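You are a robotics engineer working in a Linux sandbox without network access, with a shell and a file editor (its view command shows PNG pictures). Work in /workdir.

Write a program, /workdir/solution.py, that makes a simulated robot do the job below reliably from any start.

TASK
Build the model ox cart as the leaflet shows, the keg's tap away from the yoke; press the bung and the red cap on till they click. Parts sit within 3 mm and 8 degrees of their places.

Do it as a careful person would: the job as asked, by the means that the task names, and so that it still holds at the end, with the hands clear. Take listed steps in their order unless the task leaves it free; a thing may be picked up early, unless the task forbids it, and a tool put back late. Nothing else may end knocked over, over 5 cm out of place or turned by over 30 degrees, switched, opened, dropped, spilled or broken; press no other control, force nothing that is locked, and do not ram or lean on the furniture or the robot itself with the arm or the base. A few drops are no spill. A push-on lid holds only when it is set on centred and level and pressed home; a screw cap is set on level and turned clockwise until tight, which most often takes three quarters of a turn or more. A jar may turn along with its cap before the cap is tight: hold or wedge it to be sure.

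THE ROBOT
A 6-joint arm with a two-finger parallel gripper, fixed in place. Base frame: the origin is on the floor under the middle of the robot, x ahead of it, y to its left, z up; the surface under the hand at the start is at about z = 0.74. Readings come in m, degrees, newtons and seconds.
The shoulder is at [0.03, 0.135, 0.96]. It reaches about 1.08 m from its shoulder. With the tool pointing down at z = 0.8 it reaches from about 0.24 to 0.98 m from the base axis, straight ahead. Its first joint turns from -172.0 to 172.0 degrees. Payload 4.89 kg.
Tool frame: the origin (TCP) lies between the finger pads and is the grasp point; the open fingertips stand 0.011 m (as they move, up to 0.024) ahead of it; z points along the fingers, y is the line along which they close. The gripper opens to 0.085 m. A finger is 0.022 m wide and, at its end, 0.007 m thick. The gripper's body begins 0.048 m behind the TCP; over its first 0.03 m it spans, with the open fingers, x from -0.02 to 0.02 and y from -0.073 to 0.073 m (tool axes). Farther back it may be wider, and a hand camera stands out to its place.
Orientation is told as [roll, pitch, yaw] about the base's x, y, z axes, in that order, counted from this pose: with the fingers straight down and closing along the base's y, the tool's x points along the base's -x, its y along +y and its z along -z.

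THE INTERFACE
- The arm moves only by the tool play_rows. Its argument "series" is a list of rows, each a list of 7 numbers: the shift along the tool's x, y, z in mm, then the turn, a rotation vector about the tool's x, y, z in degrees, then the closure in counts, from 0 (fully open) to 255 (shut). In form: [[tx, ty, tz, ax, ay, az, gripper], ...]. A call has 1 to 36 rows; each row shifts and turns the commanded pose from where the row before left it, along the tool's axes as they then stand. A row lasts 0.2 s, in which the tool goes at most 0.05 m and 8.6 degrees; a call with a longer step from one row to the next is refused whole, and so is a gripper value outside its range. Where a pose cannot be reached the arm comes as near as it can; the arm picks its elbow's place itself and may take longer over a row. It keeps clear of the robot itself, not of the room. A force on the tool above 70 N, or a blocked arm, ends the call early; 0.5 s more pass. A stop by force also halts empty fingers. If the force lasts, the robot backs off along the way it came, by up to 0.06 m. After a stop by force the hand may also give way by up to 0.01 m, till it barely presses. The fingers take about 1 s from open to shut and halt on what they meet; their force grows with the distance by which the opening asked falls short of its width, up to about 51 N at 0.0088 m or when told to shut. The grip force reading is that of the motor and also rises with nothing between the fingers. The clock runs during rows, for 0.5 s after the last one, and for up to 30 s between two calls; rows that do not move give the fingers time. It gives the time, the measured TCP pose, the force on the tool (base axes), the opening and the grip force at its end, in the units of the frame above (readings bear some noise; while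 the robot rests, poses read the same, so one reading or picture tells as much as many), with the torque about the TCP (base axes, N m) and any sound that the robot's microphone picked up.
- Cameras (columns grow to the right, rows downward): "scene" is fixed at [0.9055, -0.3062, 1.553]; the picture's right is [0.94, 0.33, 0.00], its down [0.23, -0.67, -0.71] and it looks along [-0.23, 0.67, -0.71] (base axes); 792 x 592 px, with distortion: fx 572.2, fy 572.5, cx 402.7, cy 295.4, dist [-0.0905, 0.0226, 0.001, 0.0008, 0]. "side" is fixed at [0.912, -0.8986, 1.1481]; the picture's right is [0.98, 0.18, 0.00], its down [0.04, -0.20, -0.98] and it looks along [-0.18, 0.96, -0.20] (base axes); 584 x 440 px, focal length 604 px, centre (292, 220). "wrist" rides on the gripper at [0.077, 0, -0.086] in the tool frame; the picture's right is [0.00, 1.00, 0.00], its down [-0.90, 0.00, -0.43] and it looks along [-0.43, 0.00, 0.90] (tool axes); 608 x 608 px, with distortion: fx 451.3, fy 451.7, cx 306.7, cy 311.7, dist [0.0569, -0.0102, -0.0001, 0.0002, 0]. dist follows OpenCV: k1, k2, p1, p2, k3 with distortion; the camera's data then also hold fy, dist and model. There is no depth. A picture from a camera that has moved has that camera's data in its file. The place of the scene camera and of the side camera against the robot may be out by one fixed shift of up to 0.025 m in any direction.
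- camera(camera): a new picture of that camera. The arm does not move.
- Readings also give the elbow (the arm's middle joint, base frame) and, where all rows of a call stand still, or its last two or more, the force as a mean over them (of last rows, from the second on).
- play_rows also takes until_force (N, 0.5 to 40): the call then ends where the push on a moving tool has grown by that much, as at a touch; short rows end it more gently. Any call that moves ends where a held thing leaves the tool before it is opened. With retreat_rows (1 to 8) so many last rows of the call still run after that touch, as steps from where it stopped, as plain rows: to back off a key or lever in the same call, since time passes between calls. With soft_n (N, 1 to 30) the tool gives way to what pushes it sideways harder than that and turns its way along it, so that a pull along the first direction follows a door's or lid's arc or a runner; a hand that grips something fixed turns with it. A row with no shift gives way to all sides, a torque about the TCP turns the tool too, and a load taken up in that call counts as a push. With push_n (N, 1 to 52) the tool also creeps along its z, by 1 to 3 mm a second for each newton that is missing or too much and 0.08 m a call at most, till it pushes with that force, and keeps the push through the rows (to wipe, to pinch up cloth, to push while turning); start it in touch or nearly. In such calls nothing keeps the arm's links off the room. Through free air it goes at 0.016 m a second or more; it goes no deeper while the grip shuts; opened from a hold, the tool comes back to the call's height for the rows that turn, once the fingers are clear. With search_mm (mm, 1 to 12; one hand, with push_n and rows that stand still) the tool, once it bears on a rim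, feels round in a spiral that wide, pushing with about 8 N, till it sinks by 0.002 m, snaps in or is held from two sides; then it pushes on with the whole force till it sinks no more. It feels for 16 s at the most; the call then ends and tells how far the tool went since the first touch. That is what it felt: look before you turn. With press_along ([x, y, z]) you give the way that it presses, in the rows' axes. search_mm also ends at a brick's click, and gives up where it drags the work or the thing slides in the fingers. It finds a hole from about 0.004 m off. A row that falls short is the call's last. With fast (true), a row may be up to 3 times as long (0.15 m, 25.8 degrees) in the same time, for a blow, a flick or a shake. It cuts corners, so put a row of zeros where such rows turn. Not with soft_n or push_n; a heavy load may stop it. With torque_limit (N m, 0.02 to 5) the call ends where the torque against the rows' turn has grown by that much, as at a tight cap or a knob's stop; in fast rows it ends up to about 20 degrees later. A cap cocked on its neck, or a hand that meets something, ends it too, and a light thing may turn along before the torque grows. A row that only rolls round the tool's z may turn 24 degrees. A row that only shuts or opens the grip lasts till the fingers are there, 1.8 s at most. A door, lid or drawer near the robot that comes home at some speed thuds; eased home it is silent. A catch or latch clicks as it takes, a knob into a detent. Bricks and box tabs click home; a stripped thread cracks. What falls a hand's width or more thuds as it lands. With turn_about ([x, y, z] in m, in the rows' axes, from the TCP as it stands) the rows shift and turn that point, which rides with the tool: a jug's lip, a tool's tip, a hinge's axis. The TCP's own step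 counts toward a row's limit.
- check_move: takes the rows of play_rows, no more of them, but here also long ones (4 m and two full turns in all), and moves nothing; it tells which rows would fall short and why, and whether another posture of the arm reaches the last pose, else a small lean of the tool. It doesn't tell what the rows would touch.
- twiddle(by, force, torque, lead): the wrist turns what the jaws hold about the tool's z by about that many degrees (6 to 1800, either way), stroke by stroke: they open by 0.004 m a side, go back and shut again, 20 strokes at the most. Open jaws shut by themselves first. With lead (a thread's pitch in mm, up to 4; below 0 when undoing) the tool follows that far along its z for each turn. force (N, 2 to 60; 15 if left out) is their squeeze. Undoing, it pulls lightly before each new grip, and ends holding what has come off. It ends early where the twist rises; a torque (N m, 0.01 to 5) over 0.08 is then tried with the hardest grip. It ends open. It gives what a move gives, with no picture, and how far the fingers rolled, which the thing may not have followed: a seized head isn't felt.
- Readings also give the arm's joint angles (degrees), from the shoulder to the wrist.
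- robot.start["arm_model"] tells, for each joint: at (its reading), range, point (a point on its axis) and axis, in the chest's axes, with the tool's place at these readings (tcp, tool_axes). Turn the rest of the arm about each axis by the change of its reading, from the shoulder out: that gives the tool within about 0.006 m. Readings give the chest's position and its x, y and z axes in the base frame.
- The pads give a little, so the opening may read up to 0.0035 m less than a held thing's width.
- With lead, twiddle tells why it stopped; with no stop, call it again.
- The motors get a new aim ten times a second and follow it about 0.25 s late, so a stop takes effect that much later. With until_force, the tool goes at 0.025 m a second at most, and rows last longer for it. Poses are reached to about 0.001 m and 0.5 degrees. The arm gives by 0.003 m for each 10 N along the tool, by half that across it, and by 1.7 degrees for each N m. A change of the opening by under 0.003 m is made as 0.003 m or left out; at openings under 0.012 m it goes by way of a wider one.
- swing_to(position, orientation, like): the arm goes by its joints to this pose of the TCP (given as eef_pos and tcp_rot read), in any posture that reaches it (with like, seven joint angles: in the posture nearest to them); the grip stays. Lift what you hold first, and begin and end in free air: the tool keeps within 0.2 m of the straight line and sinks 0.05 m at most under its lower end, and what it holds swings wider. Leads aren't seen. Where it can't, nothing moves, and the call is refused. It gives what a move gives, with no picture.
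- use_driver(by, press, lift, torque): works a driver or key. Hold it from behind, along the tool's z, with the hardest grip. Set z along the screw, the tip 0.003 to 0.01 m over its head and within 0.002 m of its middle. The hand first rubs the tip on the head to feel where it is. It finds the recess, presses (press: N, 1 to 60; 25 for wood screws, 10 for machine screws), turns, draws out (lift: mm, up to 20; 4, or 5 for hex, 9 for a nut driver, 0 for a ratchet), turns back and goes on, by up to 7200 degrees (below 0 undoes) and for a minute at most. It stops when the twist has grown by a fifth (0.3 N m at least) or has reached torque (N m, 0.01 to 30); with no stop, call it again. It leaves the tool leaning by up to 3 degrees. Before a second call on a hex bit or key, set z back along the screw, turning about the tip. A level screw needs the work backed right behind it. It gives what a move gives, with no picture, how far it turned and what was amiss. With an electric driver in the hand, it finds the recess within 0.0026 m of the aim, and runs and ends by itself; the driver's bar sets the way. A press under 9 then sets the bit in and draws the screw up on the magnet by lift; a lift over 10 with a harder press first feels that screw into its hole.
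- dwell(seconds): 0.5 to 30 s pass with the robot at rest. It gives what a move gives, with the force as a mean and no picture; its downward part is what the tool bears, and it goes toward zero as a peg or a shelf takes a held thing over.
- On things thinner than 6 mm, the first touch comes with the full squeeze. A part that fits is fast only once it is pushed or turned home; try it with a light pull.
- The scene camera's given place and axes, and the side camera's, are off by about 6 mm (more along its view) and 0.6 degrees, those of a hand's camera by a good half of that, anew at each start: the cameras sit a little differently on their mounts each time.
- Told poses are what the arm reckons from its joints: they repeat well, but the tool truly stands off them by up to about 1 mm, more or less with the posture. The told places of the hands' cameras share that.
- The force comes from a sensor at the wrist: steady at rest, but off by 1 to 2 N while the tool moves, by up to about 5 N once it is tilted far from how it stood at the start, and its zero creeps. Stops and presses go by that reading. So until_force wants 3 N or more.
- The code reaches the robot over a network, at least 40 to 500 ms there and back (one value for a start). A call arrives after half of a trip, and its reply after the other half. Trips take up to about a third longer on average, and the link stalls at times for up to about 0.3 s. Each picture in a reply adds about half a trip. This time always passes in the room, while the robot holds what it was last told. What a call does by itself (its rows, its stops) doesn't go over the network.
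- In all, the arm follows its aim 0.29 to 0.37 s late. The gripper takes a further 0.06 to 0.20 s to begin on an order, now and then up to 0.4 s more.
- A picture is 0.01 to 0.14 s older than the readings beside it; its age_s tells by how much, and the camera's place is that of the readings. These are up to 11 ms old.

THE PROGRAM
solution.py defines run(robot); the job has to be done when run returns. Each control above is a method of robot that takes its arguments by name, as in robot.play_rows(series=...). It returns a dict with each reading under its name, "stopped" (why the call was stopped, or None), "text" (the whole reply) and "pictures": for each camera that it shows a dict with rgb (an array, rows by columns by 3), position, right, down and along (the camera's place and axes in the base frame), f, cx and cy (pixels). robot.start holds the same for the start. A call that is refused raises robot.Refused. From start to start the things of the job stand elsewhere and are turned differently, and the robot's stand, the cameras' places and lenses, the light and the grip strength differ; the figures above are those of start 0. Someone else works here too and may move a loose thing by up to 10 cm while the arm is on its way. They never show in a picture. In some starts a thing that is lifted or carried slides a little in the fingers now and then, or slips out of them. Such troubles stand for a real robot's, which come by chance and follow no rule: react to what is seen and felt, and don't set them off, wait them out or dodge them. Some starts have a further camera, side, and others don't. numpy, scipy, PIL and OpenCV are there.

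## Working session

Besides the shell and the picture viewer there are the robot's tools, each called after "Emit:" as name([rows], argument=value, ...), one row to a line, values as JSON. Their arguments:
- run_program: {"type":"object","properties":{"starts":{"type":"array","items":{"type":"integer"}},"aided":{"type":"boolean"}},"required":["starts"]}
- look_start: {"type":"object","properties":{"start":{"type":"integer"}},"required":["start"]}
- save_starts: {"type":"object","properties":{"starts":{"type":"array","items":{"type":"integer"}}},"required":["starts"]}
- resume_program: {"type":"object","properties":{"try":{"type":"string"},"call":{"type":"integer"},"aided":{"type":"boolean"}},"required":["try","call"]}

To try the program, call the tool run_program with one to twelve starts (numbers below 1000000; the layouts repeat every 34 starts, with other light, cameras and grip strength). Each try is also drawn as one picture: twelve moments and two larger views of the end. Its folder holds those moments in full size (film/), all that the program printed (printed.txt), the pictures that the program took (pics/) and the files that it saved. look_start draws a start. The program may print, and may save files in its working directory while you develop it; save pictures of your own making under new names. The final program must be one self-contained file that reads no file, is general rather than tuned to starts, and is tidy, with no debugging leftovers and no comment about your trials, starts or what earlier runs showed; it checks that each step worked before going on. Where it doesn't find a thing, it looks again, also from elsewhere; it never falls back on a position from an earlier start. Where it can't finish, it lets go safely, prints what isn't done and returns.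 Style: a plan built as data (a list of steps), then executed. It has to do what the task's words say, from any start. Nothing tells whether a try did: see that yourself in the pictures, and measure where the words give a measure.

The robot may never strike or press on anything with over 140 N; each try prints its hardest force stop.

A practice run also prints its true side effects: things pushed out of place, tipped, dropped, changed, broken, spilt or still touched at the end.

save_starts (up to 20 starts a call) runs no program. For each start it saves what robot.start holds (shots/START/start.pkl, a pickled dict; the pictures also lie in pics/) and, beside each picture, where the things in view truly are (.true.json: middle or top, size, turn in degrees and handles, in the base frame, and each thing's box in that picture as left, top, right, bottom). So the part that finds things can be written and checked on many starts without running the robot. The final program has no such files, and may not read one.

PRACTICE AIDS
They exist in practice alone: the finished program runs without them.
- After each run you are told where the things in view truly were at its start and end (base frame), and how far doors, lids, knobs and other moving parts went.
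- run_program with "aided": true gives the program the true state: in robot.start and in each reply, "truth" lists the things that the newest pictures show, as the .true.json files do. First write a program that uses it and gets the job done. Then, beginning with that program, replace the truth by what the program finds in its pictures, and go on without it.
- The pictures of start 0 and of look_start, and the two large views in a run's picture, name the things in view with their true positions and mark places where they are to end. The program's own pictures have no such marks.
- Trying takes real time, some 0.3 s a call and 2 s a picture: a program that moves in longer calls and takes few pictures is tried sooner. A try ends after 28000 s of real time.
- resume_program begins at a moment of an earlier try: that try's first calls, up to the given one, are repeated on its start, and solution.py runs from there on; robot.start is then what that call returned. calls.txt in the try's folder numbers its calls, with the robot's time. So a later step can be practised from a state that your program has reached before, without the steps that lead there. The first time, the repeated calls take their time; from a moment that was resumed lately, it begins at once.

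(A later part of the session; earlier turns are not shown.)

```bash
cd /workdir && cat src/i_job.py
```

```text
# ---------------------------------------------------------------- the job

# A part's place is given in its host's frame, and out is the shift from which it comes in.
Step = namedtuple("Step", "action kind host place out", defaults=[None] * 4)

PLAN = [
    Step("survey", "table"),
    *[Step("fit", "wheel", "frame", lying(Y, at=(-45, 67 * side, 78)), 55 * side * Y) for side in (1, -1)],
    *[Step("fit", "pin", "frame", pose((-45, 91.8 * side, 85.8)), 28 * Z) for side in (1, -1)],
    *[Step("fit", "saddle", "frame", pose((x, 0, 104)), 17 * Z) for x in (-73, -17)],
    Step("draw", "pole", "frame", pose((135.4, 0, 104)), Z),
    Step("fit", "keg", "frame", pose((-45, 0, 140)), 20 * Z),
    Step("fit", "bung", "keg", pose((0, 0, 28.5)), 16 * Z),
    Step("press", "bung"),
    Step("check", "cart"),
    *[Step("fit", "stake", "frame", pose((x, y, 104)), 18 * Z) for x, y in STAKE_HOLES],
    Step("fit", "yoke", "frame", pose((135.4, 0, 104)), 28 * Z),
    Step("fit", "cap", "frame", pose((135.4, 0, 118)), 16 * Z),
    Step("press", "cap"),
    Step("check", "cart"),
]

# How far short of its place a part may be let go: it drops in by itself, or is pressed home afterwards.
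SHORT = {"wheel": 2, "pin": 10, "saddle": 4, "keg": 3.5, "bung": 4, "stake": 5, "yoke": 5, "cap": 5}
PRESSED = [step.kind for step in PLAN if step.action == "press"]
# By how much a host may have moved since it was last seen, along and about the base's axes.
PLAY = {**dict.fromkeys(("frame", *RACKS), (1.5, 1.5, 0.2, 0.1, 0.1, 1)), "keg": (0.7, 0.7, 0.3, 2, 2, 0.7)}
PUSHES = (12, 19, 26, 33, 40, 47, 54, 54, 54)
STAND_OFF, UPRIGHT_REACH, TRIES = 42, 894, 10
# A step is tried again after a setback, and after a reckoning that its pictures did not allow.
MISHAPS = (Setback, ArithmeticError, LookupError, ValueError, cv2.error)


def squared(T, pinch):
    """A part's pose in the hand once the pads have centred it and turned it square to them."""
    axis = T[:3, :3] @ pinch.axis
    T = pivoted(T, swing(axis, np.sign(axis[1]) * Y), np.array(pinch.centre, float))
    return shifted(T, -apply(T, pinch.centre)[1] * Y)


def hover(site, stance):
    """The tool pose at which the held part is looked at before it goes to a site."""
    return shifted(stance.tool, 1.1 * site.out + 13 * Z)


class Builder:
    """Carries out the steps of the plan. For each step that is done, done holds the part that it dealt with."""

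    def __init__(self, robot):
        self.scene = Scene(robot)
        self.arm, self.done, self.move, self.shunned, self.slid = self.scene.arm, {}, None, [], False

    def host(self, step):
        return self.scene.all(step.host)[0]

    def goal(self, step):
        T = self.host(step).T
        return T @ step.place, T[:3, :3] @ step.out

    def undo(self, part):
        """Counts a part as loose again."""
        self.done, part.host = {number: thing for number, thing in self.done.items() if thing is not part}, None

    # ---- handling one part

    def take(self, part):
        scene, arm, stance, grasp = self.scene, self.arm, self.move.take, self.move.grasp
        part.T, before = nearest_alike(part.kind, part.T, stance.tool @ inv(grasp.T)), shifted(stance.tool, STAND_OFF * stance.way)
        if scene.room().clearance(before, arm.opening) < 8 or arm.opening < stance.opening:
            arm.open_to(stance.opening)
        scene.travel(before, 40)
        views, others = [scene.look()], scene.bodies(part)
        hidden = agreement(part.shape, part.T, views, others)[1] < 25
        if not hidden and not scene.refit(part, views, (1.5, 1.5, 0.4, 1, 1, 3), others):
            if part.host:
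                part.host.doubted = True
            part.doubted = True
            raise Setback(f"the {part.kind} is not where it was")
        tool = part.T @ grasp.T
        arm.open_to(stance.opening)
        arm.line(shifted(tool, STAND_OFF * stance.way))
        stopped = arm.feel(tool, 8) and apart(arm.at, tool)[0] > 2
        part.host, arm.clicked = None, False
        if not stopped:
            arm.shut()
        if stopped or not (8 if grasp.pinch.rough else grasp.pinch.width - 4.5) < arm.opening < grasp.pinch.width + 2:
            arm.open_to(stance.opening)
            arm.line(shifted(tool, STAND_OFF * stance.way))
            self.shunned.append(tool)
            raise Setback(f"the fingers did not get hold of the {part.kind}")
        scene.held, scene.in_hand = part, squared(inv(arm.at) @ part.T, grasp.pinch)
        if arm.feel(shifted(arm.aim, self.move.origin.out), 40, 4):
            raise Setback(f"the {part.kind} did not come along")

    def holds(self):
        return self.arm.opening > min(self.move.grasp.pinch.width / 2, 8)

    def sight(self, view):
        """Corrects the pose of the held part, which may have slid in the fingers, and tells whether it was seen."""
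        scene, shape, pivot = self.scene, self.scene.held.shape, np.array(self.move.grasp.pinch.centre, float)
        others, was = scene.bodies(*scene.family(scene.held)), view.tool @ scene.in_hand
        across, trials = view.tool[:3, 1], []
        down = axes(across * across[2] - Z, across)
        for x, tip in sorted(itertools.product((0, -5, 5), (0, -12, 12, -25, 25)), key=np.linalg.norm):
            for z in (0, 3, -4, 8):
                T = shifted(pivoted(was, turn(across, tip), pivot), down @ (x, 0, z))
                T = fit(shape, T, [view], stiffness((0.8, 0.3, 4, 0.7, 5, 0.7), down), others, (12, 8, 5, 3, 2), pivot=pivot)
                trials.append((agreement(shape, T, [view], others)[0] - np.linalg.norm((x, z, tip / 3)) / 150, T))
            value, T = max(trials, key=lambda t: t[0])
            if value > 0.62:
                break
        if value < 0.3:
            return False
        slide = offset(was, T, pivot)
        if np.linalg.norm(slide[:3]) < 2.2 and np.linalg.norm(slide[3:]) < 5:
            T = fit(shape, T, [view], stiffness((0.17, 0.3, 0.17, 0.7, 1, 0.7), down), others, (3, 2), was, pivot)
        scene.in_hand = inv(view.tool) @ T
        return True

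    def tool_for(self, goal):
        return nearest_alike(self.scene.held.kind, goal, self.arm.aim @ self.scene.in_hand) @ inv(self.scene.in_hand)

    def line_up(self, step):
        """From a picture of the held part and its host: the tool pose that puts the part in its place."""
        scene, view, host, part = self.scene, self.scene.look(), self.host(step), self.scene.held
        if not self.sight(view):
            raise Setback(f"the {part.kind} is not to be seen in the hand")
        others = scene.bodies(host) + [(part.shape, view.tool @ scene.in_hand)]
        seen = scene.refit(host, [view], PLAY[host.kind], others, (6, 4, 3, 2))
        if seen and host.kind == "keg":
            share, count = agreement(SHAPES["fittings"], host.T, [view], others)
            seen = count * (0.55 - share) < 5
        if not seen:
            host.doubted = True
            raise Setback(f"the {host.kind} is not where it was")
        tool = self.tool_for(self.goal(step)[0])
        if scene.room().clearance(tool, self.arm.opening) < -1.5:
            raise Setback(f"the {part.kind} has slid too far in the fingers")
        return tool

    def let_go(self, stance):
        scene, arm, part = self.scene, self.arm, self.scene.held
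        scene.move(part, arm.at @ scene.in_hand)
        scene.held = None
        arm.open_to(stance.opening)
        arm.feel(shifted(arm.aim, STAND_OFF * stance.way), 15, 5)

    def slide_in(self, step, tool, force):
        """Slides the held part into its place, and tells whether it gets far enough to be let go."""
        arm, way, free = self.arm, unit(self.goal(step)[1]), self.arm.force
        if step.host == "keg":
            return self.rest_on_catch(tool, way)
        level = abs(way[2]) < 0.5
        if level:
            # A sideways push would move the light cart sooner than stop the hand, so the entry is checked by eye.
            arm.feel(shifted(tool, 0.65 * self.goal(step)[1]), force, 2)
            tool, before = self.line_up(step), tool
            if apart(tool, before)[0] > 4:
                return False
            arm.aim = arm.at
            tool = shifted(arm.at, (tool - arm.at)[:3, 3] @ way * way)
        arm.feel(tool if level else shifted(tool, -2 * way), force, 2)
        touch, short = arm.at, (arm.at - tool)[:3, 3] @ way
        if step.kind == "cap" and short < 9.5:
            # The fingers keep the cap straight as it meets its catch, but under a hard push it would slide in them.
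            for push in PUSHES[:3]:
                if not arm.clicked:
                    arm.bear(free + push * way)
            short = (arm.at - tool)[:3, 3] @ way
            arm.play([arm.at if arm.clicked else shifted(touch, 1.3 * way)] * 3)
        return short < SHORT[step.kind]

    def rest_on_catch(self, tool, way):
        """Lowers the bung till it just bears on its catch, which is a spring and would throw it if it were pushed deeper."""
        arm = self.arm
        if arm.feel(shifted(tool, 11.5 * way), 6, 2):
            return False
        arm.play([arm.aim] * 3)
        free = arm.force
        for _ in range(12):
            arm.play([shifted(arm.aim, -0.9 * way)] * 3)
            if (arm.force - free) @ way > 1.7 or (arm.at - tool)[:3, 3] @ way < 5:
                break
        return True

    def caught(self, step):
        """Tells whether the part that was taken last has clicked home. From then on it must not be pulled."""
        return step.kind in PRESSED and step.host not in RACKS and self.arm.clicked

    def insert(self, step):
        scene, arm, stance, out = self.scene, self.arm, self.move.put, self.goal(step)[1]
        scene.travel(hover(self.move.site, stance), 40)
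        for force, aside in ((9, 0), (12, 1.4), (15, -1.4), (20, 0)):
            tool = self.line_up(step)
            away = (tool @ scene.in_hand)[:3, 3] - (tool @ scene.mount)[:3, 3]
            tool = shifted(tool, aside * unit(np.cross(np.cross(out, away), out)))
            for above in (13, 0):
                arm.line(shifted(tool, out + above * Z))
            try:
                if self.slide_in(step, tool, force) and self.holds() or self.caught(step):
                    return self.let_go(stance)
            finally:
                if scene.held:
                    arm.feel(shifted(tool, out + 6 * unit(out) * Z), 25, 4)
            if not self.holds():
                raise Setback(f"the {step.kind} slipped out")
        self.shunned.append(tool)
        raise Setback(f"the {step.kind} does not go in")

    def set_down(self, site, stance):
        scene, arm = self.scene, self.arm
        scene.travel(hover(site, stance), 40)
        tool = stance.tool
        if not self.move.grasp.pinch.rough and self.sight(scene.look()):
            if scene.room().clearance(self.tool_for(site.T), arm.opening) > -1:
                tool = self.tool_for(site.T)
        for aside in (0, 2, -2, 4, -4):
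            there = shifted(tool, aside * tool[:3, 1])
            arm.line(shifted(there, site.out))
            arm.feel(shifted(there, -2 * unit(site.out)), 7, 2)
            if apart(arm.at, there)[0] < 6 or not self.holds():
                break
        self.let_go(stance)

    def nudge(self, part):
        """Slides a part that can't be grasped further into the open, and tells whether there was a way to."""
        scene, arm = self.scene, self.arm
        for _, start, opening, shift in Corner(scene.room(part), part.shape, part.T, scene.within_table).nudges():
            way_in = route(scene.room(), arm.aim, start, opening)
            if not way_in:
                continue
            arm.open_to(opening)
            arm.follow(way_in, 130)
            arm.shut()
            arm.feel(shifted(start, shift), 7, 4)
            arm.open_to(opening)
            scene.move(part, shifted(part.T, (arm.at - start)[:3, 3] * (1, 1, 0)))
            arm.feel(shifted(arm.aim, 25 * Z if opening and scene.room().clearance(shifted(arm.aim, 25 * Z), opening) > 0 else -5 * unit(shift)), 10)
            return True
        return False

    def sits(self, step, part, views):
        """Tells whether the views show a part in its place or, if it is yet to be pressed, ready over it."""
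        (home, out), others, proud = self.goal(step), self.scene.bodies(part), part.kind in PRESSED
        home, trials = nearest_alike(part.kind, home, part.T), []
        goals = [shifted(home, up * unit(out)) for up in ((0, 4, 8) if proud else [0])]
        stiff = stiffness((2, 0.5, 0.5, 6, 1, 1) if part.kind == "keg" else (0.4, 0.4, 3, 3, 3, 2), home[:3, :3])
        for goal in goals:
            for start in (goal, part.T):
                T = fit(part.shape, start, views, stiff, others, (6, 4, 3, 2), goal, 0 * X)
                trials.append((merit(part.shape, T, views, others, self.scene.palette), T))
        value, T = max(trials, key=lambda t: t[0])
        if value > 0.35:
            self.scene.move(part, T)
        far, turned = min(apart(T, nearest_alike(part.kind, goal, T)) for goal in goals)
        most_far, most_turned = (4, 25) if proud else (2.3, 5.5) if part.kind == "keg" else (2.5, 7.5)
        return value > 0.35 and far < most_far and turned < most_turned

    def verify(self, step, part, views):
        """Tells whether a part sits right, looking again from close by if the given views leave a doubt."""
        scene, host = self.scene, self.host(step)

        def shown(views):
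            scene.refit(host, views, PLAY[host.kind], scene.bodies(host), (6, 4, 3, 2))
            return self.sits(step, part, views)

        return shown(views) or shown(scene.inspect(part) or [])

    def recover(self):
        """Empties the hand after a setback: puts a held part down, or notes where it fell."""
        scene, arm, part = self.scene, self.arm, self.scene.held
        arm.play([arm.at] * 3)
        if not part or not self.holds():
            if part:
                scene.held, part.doubted = None, True
                scene.move(part, pose(arm.at[:3, 3] * (1, 1, 0) + TABLE * Z) @ RESTS[part.kind][0])
            arm.feel(shifted(arm.aim, 15 * Z), 10, 5)
            return
        try:
            self.set_down(self.move.origin, self.move.take)
        except Setback:
            arm.play([arm.at] * 3)
            if self.holds():
                arm.feel(shifted(arm.aim, (TABLE - arm.aim[2, 3]) * Z), 5, 5)
                self.let_go(self.move.take)
            else:
                self.recover()

    # ---- the steps

    def survey(self, number, step):
        self.scene.survey()

    def places(self, part, room):
        """Sites at which a part can be laid on the bare table."""
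        return [Site(room, part.kind, pose(place, turn(Z, yaw)) @ rest, LIFT, self.shunned)
                for place in self.scene.free_places(part, 5 if part.kind == "keg" else 10)
                for rest in STEADY_RESTS[part.kind] for yaw in range(0, 360, 45)]

    def seats(self, step, room):
        """Empty holes in which a peg can be stood for a regrasp: in the racks and, for a pin, in the other axle."""
        if step.kind not in ("pin", "bung", "stake"):
            return []
        seats = [step._replace(host=rack, place=place) for rack, place in SEATS[step.kind] if self.scene.all(rack)]
        seats += [other for other in PLAN if other.kind == step.kind == "pin" and other is not step]
        return [Site(room, step.kind, *self.goal(seat), self.shunned, seat) for seat in seats
                if all(apart(t.T, self.goal(seat)[0])[0] > 15 for t in self.scene.all(step.kind))]

    def bars(self, step, shape, T):
        """Tells whether a shape at this pose lies where the step's part has to pass."""
        (goal, out), room = self.goal(step), Room(None, [(shape, T)])
        return any(room.gap(SHAPES[step.kind], shifted(goal, s * out)) < 6 for s in np.linspace(0, 1.3, 8))

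    def plan_move(self, step, part, bearable=0, aside=False):
        """A part's next move toward the step's place or, if aside, out of its way. None if there is no such move.

        Regrasps are thought of if the direct move costs more than is bearable. A part that is in its place already is
        drawn out the way it came.
        """
        scene, (T, out) = self.scene, self.goal(step)
        room, off = scene.room(part), (part.T - T)[:3, 3]
        engaged = np.linalg.norm(np.cross(off, unit(out))) < 6 and np.linalg.norm(off) < np.linalg.norm(out)
        lies = shifted(part.T, max(0, TABLE - apply(part.T, part.shape.corners)[:, 2].min()) * Z)
        for _ in range(6):
            here = Site(room, part.kind, lies, out if engaged else LIFT, self.shunned)
            if aside:
                move = first_move(here, [], [s for s in self.places(part, room) if not self.bars(step, part.shape, s.T)])
            else:
                there = Site(room, part.kind, T, out, self.shunned, step)
                move = shared_grasp(here, there)
                if not move or move.cost > bearable:
                    move = first_move(here, self.places(part, room) + self.seats(step, room), [there]) or move
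            if not move:
                break
            lifted, load = shifted(move.take.tool, here.out), (part.shape, inv(move.grasp.T))
            if not route(scene.room(), self.arm.aim, shifted(move.take.tool, STAND_OFF * move.take.way), move.take.opening):
                self.shunned.append(move.take.tool)
            elif not route(room, lifted, hover(move.site, move.put), move.grasp.pinch.width, load):
                self.shunned.append(move.put.tool)
            else:
                return move

    def clear_way(self, step):
        """Moves the loose parts of other kinds that lie where the step's part has to pass."""
        for part in self.scene.all(*PINCHES):
            if not part.host and part.kind != step.kind and self.bars(step, part.shape, part.T):
                self.scene.locate(part)
                self.move = self.plan_move(step, part, aside=True)
                if self.move:
                    self.take(part)
                    self.set_down(self.move.site, self.move.put)
                elif not self.nudge(part):
                    raise Setback(f"the {part.kind} is in the way")
                self.scene.locate(part)
                if self.bars(step, part.shape, part.T):
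                    raise Setback(f"the {part.kind} is still in the way")

    def fit(self, number, step):
        scene = self.scene
        self.clear_way(step)
        spares = [t for t in scene.all(step.kind) if t not in self.done.values()]
        spares.sort(key=lambda t: (bool(t.host), np.linalg.norm(t.middle - self.goal(step)[0][:3, 3])))
        for moves in range(6 + len(spares)):
            if not spares:
                raise Setback(f"the hand can't get at the {step.kind}")
            part = spares[0]
            if not part.host or part.doubted:
                views = scene.locate(part)
                # A part that its catch has half taken would lift its host if it were pulled.
                if step.kind in PRESSED and apart(part.T, self.goal(step)[0])[0] < 12 and self.sits(step, part, views):
                    part.host = self.host(step)
                    return part
            self.move = self.plan_move(step, part, 13 + 4 * moves)
            if not self.move:
                if part.host or self.plan_move(step, part, aside=True) or not self.nudge(part):
                    spares.pop(0)
                continue
            self.take(part)
            target = self.move.site.step
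            if not target:
                self.set_down(self.move.site, self.move.put)
                continue
            self.insert(target)
            if self.caught(target) or self.verify(target, part, [scene.look()]):
                part.host = self.host(target)
                if target is step:
                    return part
        raise Setback(f"the {step.kind} is not in its place")

    def draw(self, number, step):
        """Slides the cart a little way by its pole, if the step's place is too far out for an upright hand."""
        scene, arm, frame = self.scene, self.arm, self.host(step)
        away = (self.goal(step)[0][:3, 3] - arm.kinematics.base) * (1, 1, 0)
        if np.linalg.norm(away) < UPRIGHT_REACH or self.slid:
            return
        room, far = scene.room(frame), min(np.linalg.norm(away) - UPRIGHT_REACH + 10, 38)
        shift = max((-far * turn(Z, yaw) @ unit(away) for yaw in (0, 12, -12, 25, -25)),
                    key=lambda shift: room.gap(frame.shape, shifted(frame.T, shift + 3 * Z), 5))
        grips = [pose((105, 0, 94), turn(Z, yaw) @ TOOL_DOWN @ turn(Y, tilt)) @ pose(-fingertip(17) * Z)
                 for yaw in (0, 180) for tilt in (0, 15, -15)]
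        grip = min(grips, key=lambda T: arm.kinematics.strain(shifted(frame.T @ T, STAND_OFF * Z))
                   - min(scene.room().clearance(frame.T @ T, 32), 3))
        arm.open_to(32)
        scene.travel(shifted(frame.T @ grip, STAND_OFF * Z), 40)
        if not scene.refit(frame, [scene.look()], PLAY["frame"], scene.bodies(frame)) or arm.feel(frame.T @ grip, 8):
            frame.doubted = True
            raise Setback("the frame is not where it was")
        arm.shut()
        start, self.slid = arm.at, True
        arm.feel(shifted(arm.aim, shift), 30, 1.5)
        arm.play([arm.at] * 2)
        scene.move(frame, shifted(frame.T, (arm.at - start)[:3, 3] * (1, 1, 0)))
        arm.open_to(32)
        arm.feel(shifted(arm.aim, STAND_OFF * Z), 15, 5)
        scene.locate(frame)

    def press(self, number, step):
        """Presses a part home with the fingertips, unless it has clicked as it was fitted."""
        scene, arm, part, fitting = self.scene, self.arm, self.done[number - 1], PLAN[number - 1]
        if self.caught(fitting):
            return part
        room, over = scene.room(part), (fingertip(0) + 8) * Z
        tools = [pose(apply(part.T, part.shape.hi * Z) + over, looking(yaw)) for yaw in range(0, 360, 15)]
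        tool = min(tools, key=lambda T: arm.kinematics.strain(T) - min(room.clearance(T, 0), 10) + apart(T, arm.aim)[1] / 100)
        views = scene.views_of(part, 2, 190)
        arm.open_to(40)
        scene.travel(shifted(tool, 20 * Z), 30)
        if not self.verify(fitting, part, views + [scene.look()]):
            self.host(fitting).doubted = True
            self.undo(part)
            raise Setback(f"the {part.kind} is not where it was")
        home = nearest_alike(part.kind, self.goal(fitting)[0], part.T)
        top = apply(part.T, part.shape.hi * Z)
        lean = (apply(home, (part.shape.hi + (inv(home) @ part.T)[:3, 3]) * Z) - top) * (1, 1, 0)
        tool = pose(top + over + lean / 2, tool[:3, :3])
        scene.travel(shifted(tool, 10 * Z))
        arm.shut()
        free = arm.force
        arm.feel(shifted(tool, -17 * Z), 4, 2)
        if np.linalg.norm(lean) > 1.5:
            # A part that leans is stood up under a light touch; pressed as it is, it would shove its host aside.
            arm.play([shifted(arm.aim, lean * s) for s in np.linspace(0, 1, 8)], push_n=3)
            arm.aim = arm.at
        for push in PUSHES:
            if not arm.clicked:
                arm.bear(free + push * Z)
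        arm.play([arm.at] * 2)
        arm.feel(shifted(arm.at, 8 * Z), 40, 1)
        arm.line(shifted(arm.at, 30 * Z))
        if not arm.clicked and not (self.verify(fitting, part, scene.views_of(part, 3, 190)) and apart(part.T, home)[0] < 2):
            self.host(fitting).doubted = True
            raise Setback(f"the {part.kind} did not click")
        scene.move(part, home)
        return part

    def check(self, number, step):
        """Looks over what is fitted so far and has not clicked. The saddles are hidden, but the keg shows how they sit."""
        scene, frame = self.scene, self.scene.all("frame")[0]
        views = scene.views_of(frame, 4, 330, (0, 20))
        if not scene.refit(frame, views, PLAY["frame"], scene.bodies(frame)):
            frame.doubted = True
            raise Setback("the frame is not where it was")
        for n, part in sorted(self.done.items()):
            if PLAN[n].action == "fit" and part.kind not in ("saddle", *PRESSED) and not self.verify(PLAN[n], part, views):
                self.undo(part)
                raise Setback(f"the {part.kind} is out of place")

    def settle_doubts(self):
        """Looks for the hosts that may have been moved. A keg that has been, counts as loose again."""
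        fitted = {part: PLAN[n] for n, part in self.done.items() if PLAN[n].action == "fit"}
        for host in self.scene.all("frame", "keg", *RACKS):
            if host.doubted:
                views = self.scene.locate(host)
                if host in fitted and not self.verify(fitted[host], host, views):
                    self.undo(host)
                    raise Setback(f"the {host.kind} is out of place")

    def next_number(self, left):
        """Of like parts the farthest is fitted first, while the nearer places can still serve for a regrasp."""
        if PLAN[left[0]].action != "fit":
            return left[0]
        alike = [n for n in left if PLAN[n][:2] == PLAN[left[0]][:2]]
        return max(alike, key=lambda n: np.linalg.norm(self.goal(PLAN[n])[0][:2, 3]))

    def build(self):
        """Works through the plan, and returns the numbers of the steps that could not be done."""
        setbacks = [0] * len(PLAN)
        while True:
            left = [n for n in range(len(PLAN)) if n not in self.done]
            if not left or max(setbacks) >= TRIES:
                return left
            number = self.next_number(left)
            step = PLAN[number]
            try:
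                if setbacks[number] % 3 == 2 and self.done:
                    self.scene.refresh()
                self.settle_doubts()
                self.done[number] = getattr(self, step.action)(number, step)
                self.shunned = []
            except MISHAPS as mishap:
                print(f"{step.action} {step.kind}: {mishap}")
                setbacks[number] += 1
                with contextlib.suppress(*MISHAPS):
                    self.recover()


def run(robot):
    left = Builder(robot).build()
    print("Not done: " + ", ".join(f"{PLAN[n].action} {PLAN[n].kind}" for n in left) if left else "The ox cart is built.")
```

```bash
cd /workdir && cat src/h_scene.py
```

```text
# ---------------------------------------------------------------- keeping track of the table

KIT = {"keg": 1, "saddle": 2, "pin": 2, "bung": 1, "cap": 1}
MIDDLE, SPAN = np.array([520.0, 520.0, TABLE]), 750

# Sweeps over the table: the hand's distance from the robot, its bearing, its yaw against that bearing, its slant.
SWEEPS = [
    [(500, b, 0, 0) for b in (80, 48, 16)] + [(790, b, 0, 0) for b in range(2, 85, 16)]
    + [(700, b, 0, 35) for b in (68, 52, 36, 20)],
    [(800, b, 90, 0) for b in range(65, -20, -16)] + [(560, b, 70, 0) for b in (-15, 10, 35, 60)]
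    + [(560, b, -90, 0) for b in (100, 75, 50, 25)] + [(800, b, -90, 0) for b in range(25, 100, 16)],
]


class Thing:
    """Something on the table, the host that it sits in or on, if any, and whether its pose is in doubt."""

    def __init__(self, kind, T, host=None):
        self.kind, self.shape, self.T, self.host, self.doubted = kind, SHAPES[kind], T, host, False

    def rides(self, other):
        return self.host is not None and (self.host is other or self.host.rides(other))

    @property
    def middle(self):
        return apply(self.T, self.shape.middle)


def looking(yaw, slant=0):
    """The hand pointing down, slanted the way that its camera looks."""
    return turn(Z, yaw) @ TOOL_DOWN @ turn(Y, -slant)


def pads_view(pictures, mount, opening):
    """The mean of some pictures, in which only the fingers stay sharp, with the camera placed to fit their pads."""
    view = View(dict(pictures[0], rgb=sum(np.float32(p["rgb"]) for p in pictures) / len(pictures)), mount)
    pads, here, trials = pads_shape(opening), np.eye(4), []
    shifts = np.array([pose(mount[:3, :3] @ v) for v in np.mgrid[-13:14, -13:14, -20:21].reshape(3, -1).T])
    stiff = stiffness((3, 3, 3, 0.5, 0.5, 0.5))
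    for roll in np.linspace(-1.6, 1.6, 9):
        view.T = mount @ pose(R=turn(Z, roll))
        view.T = inv(shifts[Trace(pads, here, view).support(shifts).argmax()]) @ view.T
        view.T = inv(fit(pads, here, [view], stiff, (), (6, 4, 3, 2, 2), pivot=view.T[:3, 3])) @ view.T
        trials.append((agreement(pads, here, [view])[0], view.T))
    view.T, view.tool = max(trials, key=lambda t: t[0])[1], here
    return view


def adjusted(mount, sights):
    """Refines the camera's mount together with the poses of sights, each a (shape, pose, views, others, spread)."""
    first, poses = [mount] + [s[1] for s in sights], [mount] + [s[1] for s in sights]
    stiff = 1 / np.square(np.concatenate([(4, 4, 4, 0.7, 0.7, 0.7)] + [s[4] for s in sights]))
    for reach in (6, 4, 3, 2, 2):
        H, g = np.diag(stiff), stiff * np.concatenate([offset(T, U, 0 * X) for T, U in zip(poses, first)])
        for number, (shape, _, views, others, _) in enumerate(sights, 1):
            for view in views:
                view.T = view.tool @ poses[0]
                trace = Trace(shape, poses[number], view, others).search(reach)
                miss, weight, points, across = trace.errors(poses[number], max(1.5, 1.2 * reach))
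                J = np.zeros((len(miss), len(stiff)))
                J[:, :6] = -gradient(points, across, view.T[:3, 3]) @ np.kron(np.eye(2), view.tool[:3, :3])
                J[:, 6 * number:6 * number + 6] = gradient(points, across, poses[number][:3, 3])
                weight = weight / (0.6 * reach) ** 2
                H, g = H + J.T @ (J * weight[:, None]), g + J.T @ (weight * miss)
        poses = [nudged(T, step) for T, step in zip(poses, np.linalg.solve(H, g).reshape(-1, 6))]
    return poses


def table_map(views, bodies, palette):
    """A function that tells how far places lie within the known part of the table.

    That is the outline round all the things and, beside it, the wood whose grain the views agree on at the table's height.
    """
    cell, count, corner = 2.5, 560, np.array([-150, -250, TABLE])
    sums = np.zeros((4, count, count), np.float32)
    for view in views:
        image = np.dstack([np.log(view.image.mean(2) + 100), palette[view.code(), 0], ~view.covered(view.blockers + bodies)])
        grey, wood, seen = cv2.split(view.from_above(cv2.GaussianBlur(np.float32(image), (0, 0), 1.2), corner, cell, count))
        grain = np.clip(cv2.GaussianBlur(grey, (0, 0), 0.6) - cv2.GaussianBlur(grey, (0, 0), 2), -0.02, 0.02)
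        sums += cv2.erode(np.float32(seen > 0.99), np.ones((9, 9))) * np.array([grain, grain ** 2, wood, seen])
    grain, power, wood, seen = sums
    shared, own, wood, seen = (cv2.blur(a, (17, 17)) for a in (grain ** 2 - power, (seen - 1).clip(0) * power, wood, seen))
    known, corners = np.zeros((count, count), np.uint8), np.concatenate([apply(T, shape.corners) for shape, T in bodies])
    cv2.fillConvexPoly(known, cv2.convexHull(np.int32((corners - corner)[:, :2] / cell)), 1)

    def depth(mask):
        return cell * cv2.distanceTransform(mask, cv2.DIST_L2, 5)

    known |= (shared > 0.5 * own + 1e-7) & (wood > 0.75 * seen) & (depth(1 - known) < 170)
    known = np.uint8(depth(np.uint8(depth(1 - known) < 35)) > 35)
    within = depth(known) - depth(1 - known)
    return lambda places: within.T[tuple(np.int32((places - corner)[..., :2] / cell).clip(0, count - 1).T)]


class Scene:
    """What is known of the things, and the looking that keeps it up to date."""

    def __init__(self, robot):
        self.arm = Arm(robot)
        self.waypoint = self.arm.aim
        self.told = self.mount = inv(self.arm.at) @ camera_pose(robot.start["pictures"]["wrist"])
        self.things, self.decoys, self.faint = [], [], []
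        self.palette = self.within_table = self.held = self.in_hand = None

    def all(self, *kinds):
        return [t for t in self.things if t.kind in kinds]

    def bodies(self, *without):
        return [(t.shape, t.T) for t in self.things if t not in without and t is not self.held]

    def family(self, thing):
        return [t for t in self.things if t is thing or t.rides(thing)]

    def room(self, without=None):
        return Room(self.arm.kinematics, self.bodies(*self.family(without), *self.family(self.held)))

    def move(self, thing, T):
        for rider in self.things:
            if rider.host is thing:
                self.move(rider, T @ inv(thing.T) @ rider.T)
        thing.T = T

    def travel(self, T, wary=0):
        if np.isnan(self.arm.kinematics.joints(self.arm.aim)[0]):
            self.arm.line(self.waypoint)
        load = self.held and (self.held.shape, self.in_hand)
        poses = route(self.room(), self.arm.aim, T, self.arm.opening, load)
        if poses is None:
            raise Blocked("there is no free way for the arm")
        self.arm.follow(poses, wary)
        self.waypoint = T

    def view(self, picture):
        tool = camera_pose(picture) @ inv(self.told)
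        return View(picture, tool @ self.mount, tool, [(hand_shape(round(self.arm.opening), False), tool)])

    def picture(self):
        """Takes a picture. The arm's readings are made to agree with its place, which is what things are measured from."""
        picture = self.arm.picture()
        self.arm.reckon_from(camera_pose(picture) @ inv(self.told))
        return picture

    def look(self):
        return self.view(self.picture())

    def tour(self, stops):
        """Pictures from those of some tool poses that the arm can get to."""
        pictures = []
        for T in stops:
            try:
                self.travel(T)
            except Blocked:
                continue
            self.arm.open_to(85)
            pictures.append(self.picture())
        return pictures

    def sweep(self, number):
        return self.tour([pose(reach * heading(at) + (TABLE + 320) * Z, looking(at + yaw, slant))
                          for reach, at, yaw, slant in SWEEPS[number % len(SWEEPS)]])

    def vantages(self, thing, count, distance, slants=(0, 20)):
        """Tool poses from which the camera has a good look at a thing, from different sides."""
        room, others, target, options = self.room(), self.bodies(thing), thing.middle, []
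        for yaw, slant, more in itertools.product(range(0, 360, 30), slants, (0, 70, 150)):
            R = looking(yaw, slant)
            along = R @ self.mount[:3, :3] @ unit((0, -0.1, 1))
            T = pose(target - (distance + more) * along - R @ self.mount[:3, 3], R)
            options.append((0.6 * self.arm.kinematics.strain(T) + more / 50 + rotvec(R @ self.arm.aim[:3, :3].T)[2] ** 2 / 4e4, T, along))
        points = apply(thing.T, thing.shape.dots[::12])

        @functools.cache
        def flaw(number):
            T = options[number][1]
            if room.clearance(T, 85) < 19:
                return np.inf
            hidden = np.zeros(len(points), bool)
            for shape, U in others:
                hidden |= shape.hides(apply(inv(U), points), apply(inv(U) @ T, self.mount[:3, 3]))
            return 10 * hidden.mean()

        chosen = []
        for _ in range(count):
            costs = [cost + sum(max(0, 50 - angle(along, options[c][2])) / 7 for c in chosen) for cost, _, along in options]
            best = (np.inf, None)
            for number in np.argsort(costs):
                if costs[number] < best[0] and number not in chosen:
                    best = min(best, (costs[number] + flaw(number), number), key=lambda b: b[0])
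            if best[1] is not None:
                chosen.append(best[1])
        return [options[number][1] for number in chosen]

    def views_of(self, thing, count, distance, slants=(0, 20)):
        return [self.view(p) for p in self.tour(self.vantages(thing, count, distance, slants))]

    def spot(self, kind, views, centre=MIDDLE, span=SPAN, thing=None):
        """The merit and the pose of a thing in the views: of a known one, or else of one more of its kind."""
        others = self.bodies(*self.family(thing))
        fixtures = [(t.shape, t.T) for t in self.all("frame", *RACKS) if kind in PINCHES]
        fallen = bool(thing and fixtures and (thing.doubted or kind == "cap"))
        starts = ([thing.T] if thing else []) + guesses(kind, views, others, fixtures, self.palette, centre, span, fallen)
        if fallen and kind == "bung":
            starts += outlines_on((SHAPES["frame"], self.all("frame")[0].T), kind, views)
            starts += [keg.T @ U for keg in self.all("keg") if keg.host for U in AT_BUNG_HOLE]

        def possible(T):
            sunk = kind == "bung" and (gaps(apply(T, SHAPES[kind].dots), others, 2) < -1.5).mean() > 0.25
            return not sunk and all(np.linalg.norm(apply(T, SHAPES[kind].middle) - d) > 15 for d in self.decoys)

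        return best_fit(kind, starts, views, others, self.palette, possible)

    def add_fixtures(self, views):
        for kind in ("frame", *RACKS):
            if not self.all(kind):
                value, T = self.spot(kind if kind == "frame" else "full " + kind, views)
                if value > 0.38:
                    rack = Thing(kind, T)
                    self.things += [rack] + [Thing(RACKS[kind], T @ U, rack) for _, U in SEATS.get(RACKS.get(kind), [])]
        for _ in range(2 - len(self.all("leaflet"))):
            others = self.bodies()
            hems = guesses("hem", views, others, [], self.palette, MIDDLE, SPAN)
            value, T = max((leaflet_at(hem, views, others, self.palette) for hem in hems), key=lambda f: f[0], default=(0, None))
            if value > 0.35:
                self.things.append(Thing("leaflet", T))

    def add_parts(self, views):
        for kind, count in KIT.items():
            for _ in range(count - len(self.all(kind))):
                value, T = self.spot(kind, views)
                self.things.append(Thing(kind, T if value > 0.3 else pose(MIDDLE - 100 * Z)))

    def calibrate(self, pads, views):
        fixtures = self.all("frame", *RACKS)
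        sights = [(t.shape, t.T, views, self.bodies(t), (5, 5, 1, 0.05, 0.05, 3)) for t in fixtures]
        sights.append((pads_shape(round(self.arm.opening, 1)), np.eye(4), [pads], (), (0.6, 0.6, 0.3, 0.2, 0.15, 0.4)))
        mount, *poses, shift = adjusted(self.mount, sights)
        for thing, T in zip(fixtures, poses):
            self.move(thing, T)
        for view in views:
            view.T = view.tool @ mount
        self.mount, self.told = inv(shift) @ mount, inv(shift) @ self.told

    def survey(self):
        """Finds how the camera sits, the cart's frame, the racks, the leaflets and the loose parts."""
        pictures = self.sweep(0)
        pads = pads_view(pictures, self.told, round(self.arm.opening, 1))
        self.mount, self.things, views = pads.T, [], []
        for number in range(1, len(SWEEPS) + 1):
            views += [self.view(p) for p in pictures]
            self.palette = palette_from(views)
            self.add_fixtures(views)
            missing = [kind for kind in ("frame", *RACKS) if not self.all(kind)]
            if not missing:
                break
            if number == len(SWEEPS):
                raise Setback(f"the {missing[0]} is not to be seen")
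            pictures = self.sweep(number)
        views += self.views_of(self.all("frame")[0], 4, 340, [0])
        self.calibrate(pads, views)
        self.add_parts(views)
        self.within_table = table_map(views, self.bodies(), self.palette)

    def inspect(self, thing, wary=True):
        """Looks at a thing from close by. Gives the views if it is where it was thought to be, or near it."""
        for _ in range(2):
            slants = (0, 20, 40) if thing.doubted else (0, 20)
            views = self.views_of(thing, 3 if thing.kind == "keg" else 2, 170 + 1.1 * thing.shape.radius, slants)
            value, T = self.spot(thing.kind, views, thing.middle, 125, thing)
            if value < 0.5 or agreement(thing.shape, T, views, self.bodies(thing))[1] < 40:
                return None
            moved = np.linalg.norm(apply(T, thing.shape.middle) - thing.middle)
            if wary and thing.kind == "bung" and value < 0.74 and (thing.doubted or moved > 12):
                # The dark nooks of the cart can look much like the bung, so a faint likeness is kept for the last.
                self.faint.append((value, T))
                return None
            self.move(thing, T)
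            if moved < 35:
                break
        thing.doubted = False
        return views

    def locate(self, thing):
        """Looks for a thing where it was last, then round about, then all over the table. Gives close views of it."""
        self.decoys, self.faint, last = [], [], thing.T
        if close := self.inspect(thing):
            return close
        thing.doubted, rounds = True, [(3, 400, (0, 25)), (5, 330, [35])]
        for number in range(len(rounds) + len(SWEEPS)):
            if number < len(rounds):
                views, region = self.views_of(thing, *rounds[number]), (thing.middle, 320)
            else:
                views, region = [self.view(p) for p in self.sweep(number + 1)], (MIDDLE, SPAN)
            for _ in range(3):
                value, T = self.spot(thing.kind, views, *region, thing)
                if value < 0.35:
                    break
                self.move(thing, T)
                decoys, self.decoys = self.decoys, []
                if close := self.inspect(thing):
                    return close
                self.decoys = decoys + [apply(T, thing.shape.middle)]
                self.move(thing, last)
        self.decoys = []
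        for _, T in sorted(self.faint, key=lambda f: -f[0])[:3]:
            self.move(thing, T)
            if close := self.inspect(thing, wary=False):
                return close
        raise Setback(f"a {thing.kind} is not to be seen")

    def refresh(self):
        """Looks over the table for things that have been moved."""
        views = [self.view(p) for p in self.sweep(0)]
        for thing in self.things:
            others = self.bodies(thing)
            if not thing.host and thing.kind != "leaflet" and merit(thing.shape, thing.T, views, others, self.palette) < 0.4:
                value, T = self.spot(thing.kind, views, thing.middle, 130, thing)
                if value > 0.4:
                    self.move(thing, T)
        self.add_fixtures(views)

    def refit(self, thing, views, spread, others, reaches=(8, 5, 3, 2)):
        """Corrects a thing's pose from some views, and tells whether they show it there."""
        T = fit(thing.shape, thing.T, views, stiffness(spread), others, reaches)
        share, count = agreement(thing.shape, T, views, others)
        seen = share * count / (count + 8) > 0.6 or merit(thing.shape, T, views, others, self.palette) > 0.4
        if seen:
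            self.move(thing, T)
        return seen

    def free_places(self, part, count):
        """Bare bits of table, handy for the arm, on which a part can be laid down."""
        grid = np.c_[np.mgrid[0:1000:25, -100:1000:25].reshape(2, -1).T, np.full(40 * 44, TABLE)]
        inside = self.within_table(grid)
        space = np.min([gaps(grid + up * Z, self.bodies(part), 200) for up in (1, 60, 120)], 0) - part.shape.radius
        costs = np.abs(np.linalg.norm(grid[:, :2], axis=1) - 640) / 8 - np.minimum(space, 80)
        costs += np.linalg.norm(grid - part.middle, axis=1) / 12 - np.minimum(inside, 70 + part.shape.radius)
        costs[(space < 12) | (inside < 25 + part.shape.radius / 2)] = np.inf
        places = []
        while len(places) < count and costs.min() < np.inf:
            places.append(grid[costs.argmin()])
            costs[np.linalg.norm(grid - places[-1], axis=1) < 105] = np.inf
        return places
```

```bash
cd /workdir && cat src/f_arm.py src/z_dev.py; cat score.py
```

```text
# ---------------------------------------------------------------- moving the arm

# How far the arm gives for each newton, along the tool's axes.
GIVE = np.array([0.25, 0.25, 0.45])


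class Setback(Exception):
    """Something went otherwise than planned; the step can be tried again."""


class Blocked(Setback):
    """No way was found for the arm, so it has not moved."""


class Room:
    """The things that the robot has to keep clear of."""

    def __init__(self, kinematics, bodies):
        self.kinematics, self.bodies = kinematics, bodies
        self.clouds = [apply(T, shape.cloud) for shape, T in bodies]
        self.boxes = np.array([(c.min(0), c.max(0)) for c in self.clouds]).reshape(-1, 2, 3)

    def around(self, points, limit):
        return np.flatnonzero(np.all((self.boxes[:, 0] < points.max(0) + limit) & (self.boxes[:, 1] > points.min(0) - limit), 1))

    def gap(self, shape, T, limit=20):
        corners = apply(T, shape.corners)
        near = self.around(corners, limit)
        if not len(near):
            return limit
        return min(gaps(np.concatenate([self.clouds[i] for i in near]), [(shape, T)], limit).min(),
                   gaps(corners, [self.bodies[i] for i in near], limit).min())

    def clearance(self, tool, opening, load=None):
        """The least distance of the arm, the hand and its load (shape, pose in the hand) from everything else."""
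        q = self.kinematics.joints(tool)
        if np.isnan(q[0]):
            return -np.inf
        elbow, first, second, third = self.kinematics.links(q)[1]
        balls = np.concatenate([np.linspace(a, b, 6) for a, b in [
            ((elbow + first) / 2, first), (first + 0.2 * (first - second), second), (second + 0.2 * (second - third), third),
            (third - 20 * tool[:3, 2], third + 40 * tool[:3, 2])]])
        found = [gaps(balls, [self.bodies[i] for i in self.around(balls, 80)], 80).min() - 58, balls[:, 2].min() - TABLE - 62]
        for shape, T in [(hand_shape(round(opening)), tool)] + ([(load[0], tool @ load[1])] if load else []):
            height = (shape.corners @ T[2, :3]).min() + T[2, 3] - TABLE
            found += [self.gap(shape, T), height + 4 * (height > 0.85)]
        return min(found)


def paced(path, longest=44.0, count=1):
    """Poses along a path over 0..1, one for each row, that start and stop gently."""
    while True:
        s = np.linspace(0, 1, count + 1)
        poses = [path(x) for x in 0.25 * s + 0.75 * s * s * (3 - 2 * s)]
        worst = max(max(d / longest, a / 7.8) for d, a in map(apart, poses, poses[1:]))
        if worst <= 1:
            return poses[1:]
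        count = int(count * min(worst, 3)) + 1


def route(room, A, B, opening, load=None):
    """Rows' poses from A to B: up as far as needed, across by the joints, and down. None if there is no way."""
    kinematics = room.kinematics

    def clear(poses, margin):
        middles = [between(a, b, 0.5) for a, b in zip(poses, poses[1:])]
        return all(room.clearance(T, opening, load) >= margin for T in poses + middles)

    def lifts(T):
        """Poses above T for as long as the way up is free, drawn in to stay in reach, or back from under something."""
        margin = min(room.clearance(T, opening, load) - 1, 3)
        found = [T]
        while found[-1][2, 3] < TABLE + 400 and len(found) < 24:
            ups = [shifted(found[-1], 25 * Z - pull * unit(T[:3, 3] * (1, 1, 0))) for pull in (0, 10, 25, 50, -25)]
            ups += [shifted(found[-1], -25 * T[:3, 2]), shifted(found[-1], Z - 25 * unit(T[:3, 2] * (1, 1, 0)))]
            up = next((U for U in ups if kinematics.joints(U)[2] > 18 and clear([found[-1], U], margin)), None)
            if up is None:
                break
            found.append(up)
        return found

    def leg(poses):
        along = lambda s: between(poses[min(int(s), len(poses) - 2)], poses[min(int(s), len(poses) - 2) + 1], s - min(int(s), len(poses) - 2))
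        return paced(lambda s: along(s * (len(poses) - 1))) if len(poses) > 1 else []

    if np.isnan(kinematics.joints(np.array([A, B]))).any():
        return None
    ups, downs = lifts(A), lifts(B)
    lowest = 180 if np.linalg.norm((A - B)[:2, 3]) > 150 else 0
    for height in TABLE + np.arange(lowest, 420, 30):
        i, j = (min(np.searchsorted([T[2, 3] for T in side], height), len(side) - 1) for side in (ups, downs))
        qa, qb = kinematics.joints(np.array([ups[i], downs[j]]))
        across = paced(lambda s: kinematics.links(qa + s * (qb - qa))[0])
        if clear([ups[i]] + across, 8 if len(across) < 4 else 16):
            return leg(ups[:i + 1]) + across + leg(downs[j::-1])
    return None


class Arm:
    """Drives the robot, and keeps track of the pose that it was last told (aim) and the one that it reads (at)."""

    def __init__(self, robot):
        self.robot, self.kinematics, self.clicked = robot, Kinematics(robot.start), False
        self.shift, self.twist = np.zeros(3), np.eye(4)
        self.read(robot.start)
        self.aim, self.closure = self.at, 0

    def reckon_from(self, T):
        """Takes T for the pose in which the tool stands, and corrects the readings by as much from now on."""
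        self.shift, self.twist = (T - self.told)[:3, 3], pose(R=self.told[:3, :3].T @ T[:3, :3])
        self.at, self.aim = T, T @ inv(self.at) @ self.aim

    def read(self, reply):
        self.told, self.opening = told_pose(reply), 1000 * reply["gripper_width"]
        self.at = shifted(self.told @ self.twist, self.shift)
        self.force = np.array(reply["contact_force"])
        self.listen(reply)

    def listen(self, reply):
        self.clicked |= bool(re.search("heard:.*(snap|click)", reply["text"]))

    def picture(self):
        reply = self.robot.camera(camera="wrist")
        self.listen(reply)
        return reply["pictures"]["wrist"]

    def play(self, poses, **options):
        """Runs through the poses, one a row, and tells whether it got to the end."""
        for first in range(0, len(poses), 36):
            some = poses[first:first + 36]
            steps = [self.twist @ inv(a) @ b @ inv(self.twist) for a, b in zip([self.aim] + some, some)]
            rows = [[*D[:3, 3].tolist(), *rotvec(D[:3, :3]).tolist(), self.closure] for D in steps]
            try:
                reply = self.robot.play_rows(series=rows, **options)
            except self.robot.Refused as refusal:
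                raise Setback(f"the robot refused a move: {refusal}")
            self.read(reply)
            if reply["stopped"] or "out of reach" in reply["text"]:
                self.aim = self.at
                return False
            self.aim = some[-1]
        return True

    def follow(self, poses, wary=0):
        """A move through free air, which over its last wary millimetres would end at a touch."""
        first = max([0] + [i + 1 for i, T in enumerate(poses) if apart(T, poses[-1])[0] >= wary])
        if wary:
            arrived = self.play(poses[:first]) and self.play(poses[first:] + poses[-1:], until_force=12)
        else:
            arrived = self.play(poses + poses[-1:])
        if not arrived:
            raise Setback("the arm was stopped on its way")
        far, turned = apart(self.aim, self.at)
        if far > 1.6 or turned > 0.8:
            self.aim = self.at
        else:
            self.aim = between(self.aim, self.at, 0.3)

    def line(self, T, longest=30.0):
        self.follow(paced(lambda s: between(self.aim, T, s), longest))

    def feel(self, T, force, step=2.5):
        """Goes straight to T in short rows, and tells whether it met something on the way."""
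        far, turned = apart(self.aim, T)
        count = int(max(far / step, turned / 2)) + 1
        return not self.play([between(self.aim, T, (i + 1) / count) for i in range(count)] + [T], until_force=force)

    def bear(self, force):
        """Shifts the aim by as much as the arm gives, so that the force on the tool comes to read as asked."""
        R = self.aim[:3, :3]
        self.play([shifted(self.aim, R @ (GIVE * (R.T @ (self.force - force))))] * 3)

    def open_to(self, opening):
        closure = int(np.clip(round((85.3 - opening) / 0.3355), 0, 255))
        if closure != self.closure:
            self.closure = closure
            self.play([self.aim])

    def shut(self):
        self.closure = 255
        self.play([self.aim, self.aim])


# ======== dev hooks
import pickle, time, traceback, os
np.set_printoptions(precision=2, suppress=True, linewidth=200)
LOG = open('log.txt', 'w'); EV = []; T0 = time.time(); NP = [0]; B = [None]; NC = [0]
def P(*a): print(f'[{NC[0]} p{NP[0]} {time.time()-T0:.0f}s]', *a, file=LOG, flush=True)
def d6(A, Bb): return np.r_[Bb[:3, 3] - A[:3, 3], rotvec(Bb[:3, :3] @ A[:3, :3].T)]
def wrap(cls, name):
    def deco(f):
        old = getattr(cls, name)
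        setattr(cls, name, lambda self, *a, **k: f(old, self, *a, **k))
    return deco
def snap(tag, **k):
    sc = B[0].scene
    EV.append(dict(tag=tag, pic=NP[0], call=NC[0], mount=sc.mount, told=sc.told, opening=sc.arm.opening, in_hand=sc.in_hand, held=sc.things.index(sc.held) if sc.held else None,
                   fitted={n: sc.things.index(t) for n, t in B[0].done.items() if t in sc.things},
                   things=[(t.kind, t.T, sc.things.index(t.host) if t.host in sc.things else None) for t in sc.things], **k))
    pickle.dump(EV, open('ev.pkl', 'wb'))
AG = [0, 0]; _agreement = agreement
def agreement(shape, *a):
    r = _agreement(shape, *a)
    if B[0] and B[0].scene.held and shape is B[0].scene.held.shape: AG[:] = max(AG[0], r[0]), AG[1] + 1
    return r
class Spy:
    def __init__(s, r): s.r = r; s.start = r.start; s.Refused = r.Refused; s.truth = None
    def camera(s, **k):
        r = s.r.camera(**k); NP[0] += 1; NC[0] += 1; p = r['pictures'][k['camera']]; s.truth = r.get('truth')
        os.makedirs('mine', exist_ok=True)
        pickle.dump(dict(p, rgb=cv2.imencode('.jpg', np.asarray(p['rgb']), [1, 98, cv2.IMWRITE_JPEG_SAMPLING_FACTOR, cv2.IMWRITE_JPEG_SAMPLING_FACTOR_444])[1], truth=s.truth), open(f'mine/{NP[0]}.pkl', 'wb')); return r
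    def play_rows(s, **k):
        r = s.r.play_rows(**k); NC[0] += 1
        extra = [l for l in r['text'].split('\n') if not l.startswith(('t:', 'eef', 'tcp', 'contact', 'wrist', 'grip', 'joint', 'elbow', 'chest', 'mean', 'stopped in row', 'stops so far'))]
        if extra or (r['stopped'] and 'as was asked' not in r['stopped']): P('  TEXT', r['stopped'], extra, r['contact_force'])
        return r
@wrap(Builder, '__init__')
def _(old, s, robot): old(s, Spy(robot)); B[0] = s
@wrap(Scene, 'survey')
def _(old, s):
    old(s); P('survey', s.mount[:3, 3], s.arm.shift, [(t.kind, t.middle[:2].round().tolist()) for t in s.things if not t.host]); snap('survey'); pickle.dump(s.palette.astype('f2'), open('pal.pkl', 'wb'))
@wrap(Scene, 'spot')
def _(old, s, kind, views, *a, **k):
    v, T = old(s, kind, views, *a, **k); th = k.get('thing') or (a[2] if len(a) > 2 else None)
    P('  spot', kind, len(views), round(v, 2), '' if T is None else d6(th.T, T) if th else T[:3, 3].round()); snap('spot', kind=kind, n=len(views), T=T); return v, T
@wrap(Scene, 'refit')
def _(old, s, thing, view, spread, others, *a):
    T = thing.T; ok = old(s, thing, view, spread, others, *a)
    P('  refit', thing.kind, ok, round(merit(thing.shape, thing.T, view, others, s.palette), 2), d6(T, thing.T)); snap('refit'); return ok
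@wrap(Builder, 'take')
def _(old, s, part):
    move = s.move
    P('take', part.kind, part.middle, 'cost', round(move.cost, 1), 'tilt', round(angle(move.take.tool[:3, 2], -Z)), round(angle(move.put.tool[:3, 2], -Z)), move.grasp.pinch[:3], 'open', move.take.opening, move.put.opening)
    old(s, part); P('  held', round(s.arm.opening, 1), s.arm.force, d6(inv(move.grasp.T), s.scene.in_hand))
@wrap(Builder, 'nudge')
def _(old, s, part):
    F = s.scene.all('frame')[0].T; P('nudge', part.kind, apply(inv(F), part.middle)); snap('nudge'); r = old(s, part); P('  nudged', r, apply(inv(F), part.middle), s.arm.opening, round(angle(s.arm.aim[:3, 2], -Z))); return r
@wrap(Builder, 'plan_move')
def _(old, s, step, part, *a, **k):
    r = old(s, step, part, *a, **k)
    if k or not r: P('plan', step.kind, part.kind, k, bool(r), part.middle.round()); snap('plan')
    return r
@wrap(Builder, 'sight')
def _(old, s, *a):
    T = s.scene.in_hand; AG[:] = 0, 0; r = old(s, *a); P('  sight', round(AG[0], 2), AG[1], d6(T, s.scene.in_hand)); snap('sight'); return r
@wrap(Arm, 'feel')
def _(old, s, T, force, *a):
    e = d6(s.aim, s.at); r = old(s, T, force, *a); P('  feel', force, r, 'before', e[:3], 'after', d6(T, s.at), s.force); return r
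@wrap(Builder, 'sits')
def _(old, s, step, part, views):
    r = old(s, step, part, views); g = nearest_alike(part.kind, s.goal(step)[0], part.T); D = inv(g) @ part.T
    P('  sits', part.kind, r, round(merit(part.shape, part.T, views, s.scene.bodies(part), s.scene.palette), 2), D[:3, 3], rotvec(D[:3, :3])); snap('sits'); return r
@wrap(Arm, 'play')
def _(old, s, poses, **o):
    a = s.at; r = old(s, poses, **o)
    if 'push_n' in o: P('  push', o['push_n'], d6(a, s.at)[:3], s.force)
    return r
@wrap(Arm, 'bear')
def _(old, s, f):
    a = s.at; old(s, f); P('  bear', f, d6(a, s.at), s.force)
@wrap(Arm, 'reckon_from')
def _(old, s, T):
    d = d6(s.at, T); old(s, T)
    if np.abs(d[:3]).max() > 1.0 or np.abs(d[3:]).max() > 0.3: P('  reckon', d)
@wrap(Builder, 'build')
def _(old, s):
    r = old(s); snap('end'); return r
_run = run
def run(robot):
    try: _run(robot)
    except Exception: P(traceback.format_exc()); print(traceback.format_exc()[-600:])
    P('end')
_print = print
def print(*a, **k):
    _print(*a, **k)
    if 'file' not in k:
        P('PRINT', *a)
        import sys
        if sys.exc_info()[0] and not issubclass(sys.exc_info()[0], Setback): P(traceback.format_exc()); _print('EXC')
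from rv import *
WANT={'cart wheel':[(-45,67,78),(-45,-67,78)],'linchpin':[(-45,91.8,84.8),(-45,-91.8,84.8)],'keg saddle':[(-73,0,109),(-17,0,109)],'little keg':[(-56.9,0,140)],'bung':[(-45,0,173)],'stake':[(x,y,135.5) for x,y in STAKE_HOLES],'yoke':[(135.4,0,100.5)],'yoke cap':[(135.4,0,128)]}
def score(run):
    n=max(int(f[:-4]) for f in os.listdir(run+'/mine')); tr=pic(run,n)['truth']
    if not tr: return ''
    fr=[t for t in tr if t['name']=='cart frame']
    if not fr: return 'no frame'
    F=pose(1000*np.array(fr[0]['centre'])*(1,1,0)+TABLE*Z,turn(Z,fr[0]['yaw'])); out={}
    e=events(run)[-1]; mine=[T for k,T,h in e['things'] if k=='frame'][0]
    if angle(mine[:3,0],F[:3,0])<1: F[:3,:3]=turn(Z,bearing(mine[:3,0]))
    for t in tr:
        if t['name'] in WANT:
            p=apply(inv(F),1000*np.array(t['centre'])); d=np.linalg.norm(np.array(WANT[t['name']])-p,axis=1).min()
            out.setdefault(t['name'].split()[-1],[]).append((d,t.get('tilt',0)))
    return ' '.join(f"{k}{len(v)}:{max(d for d,_ in v):.1f}/{max(a for _,a in v)}" for k,v in out.items())
if __name__=='__main__':
    for run in sorted(glob.glob(f'/workdir/runs/{int(sys.argv[1]):03d}_start*')): print(run[14:],score(run))
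```

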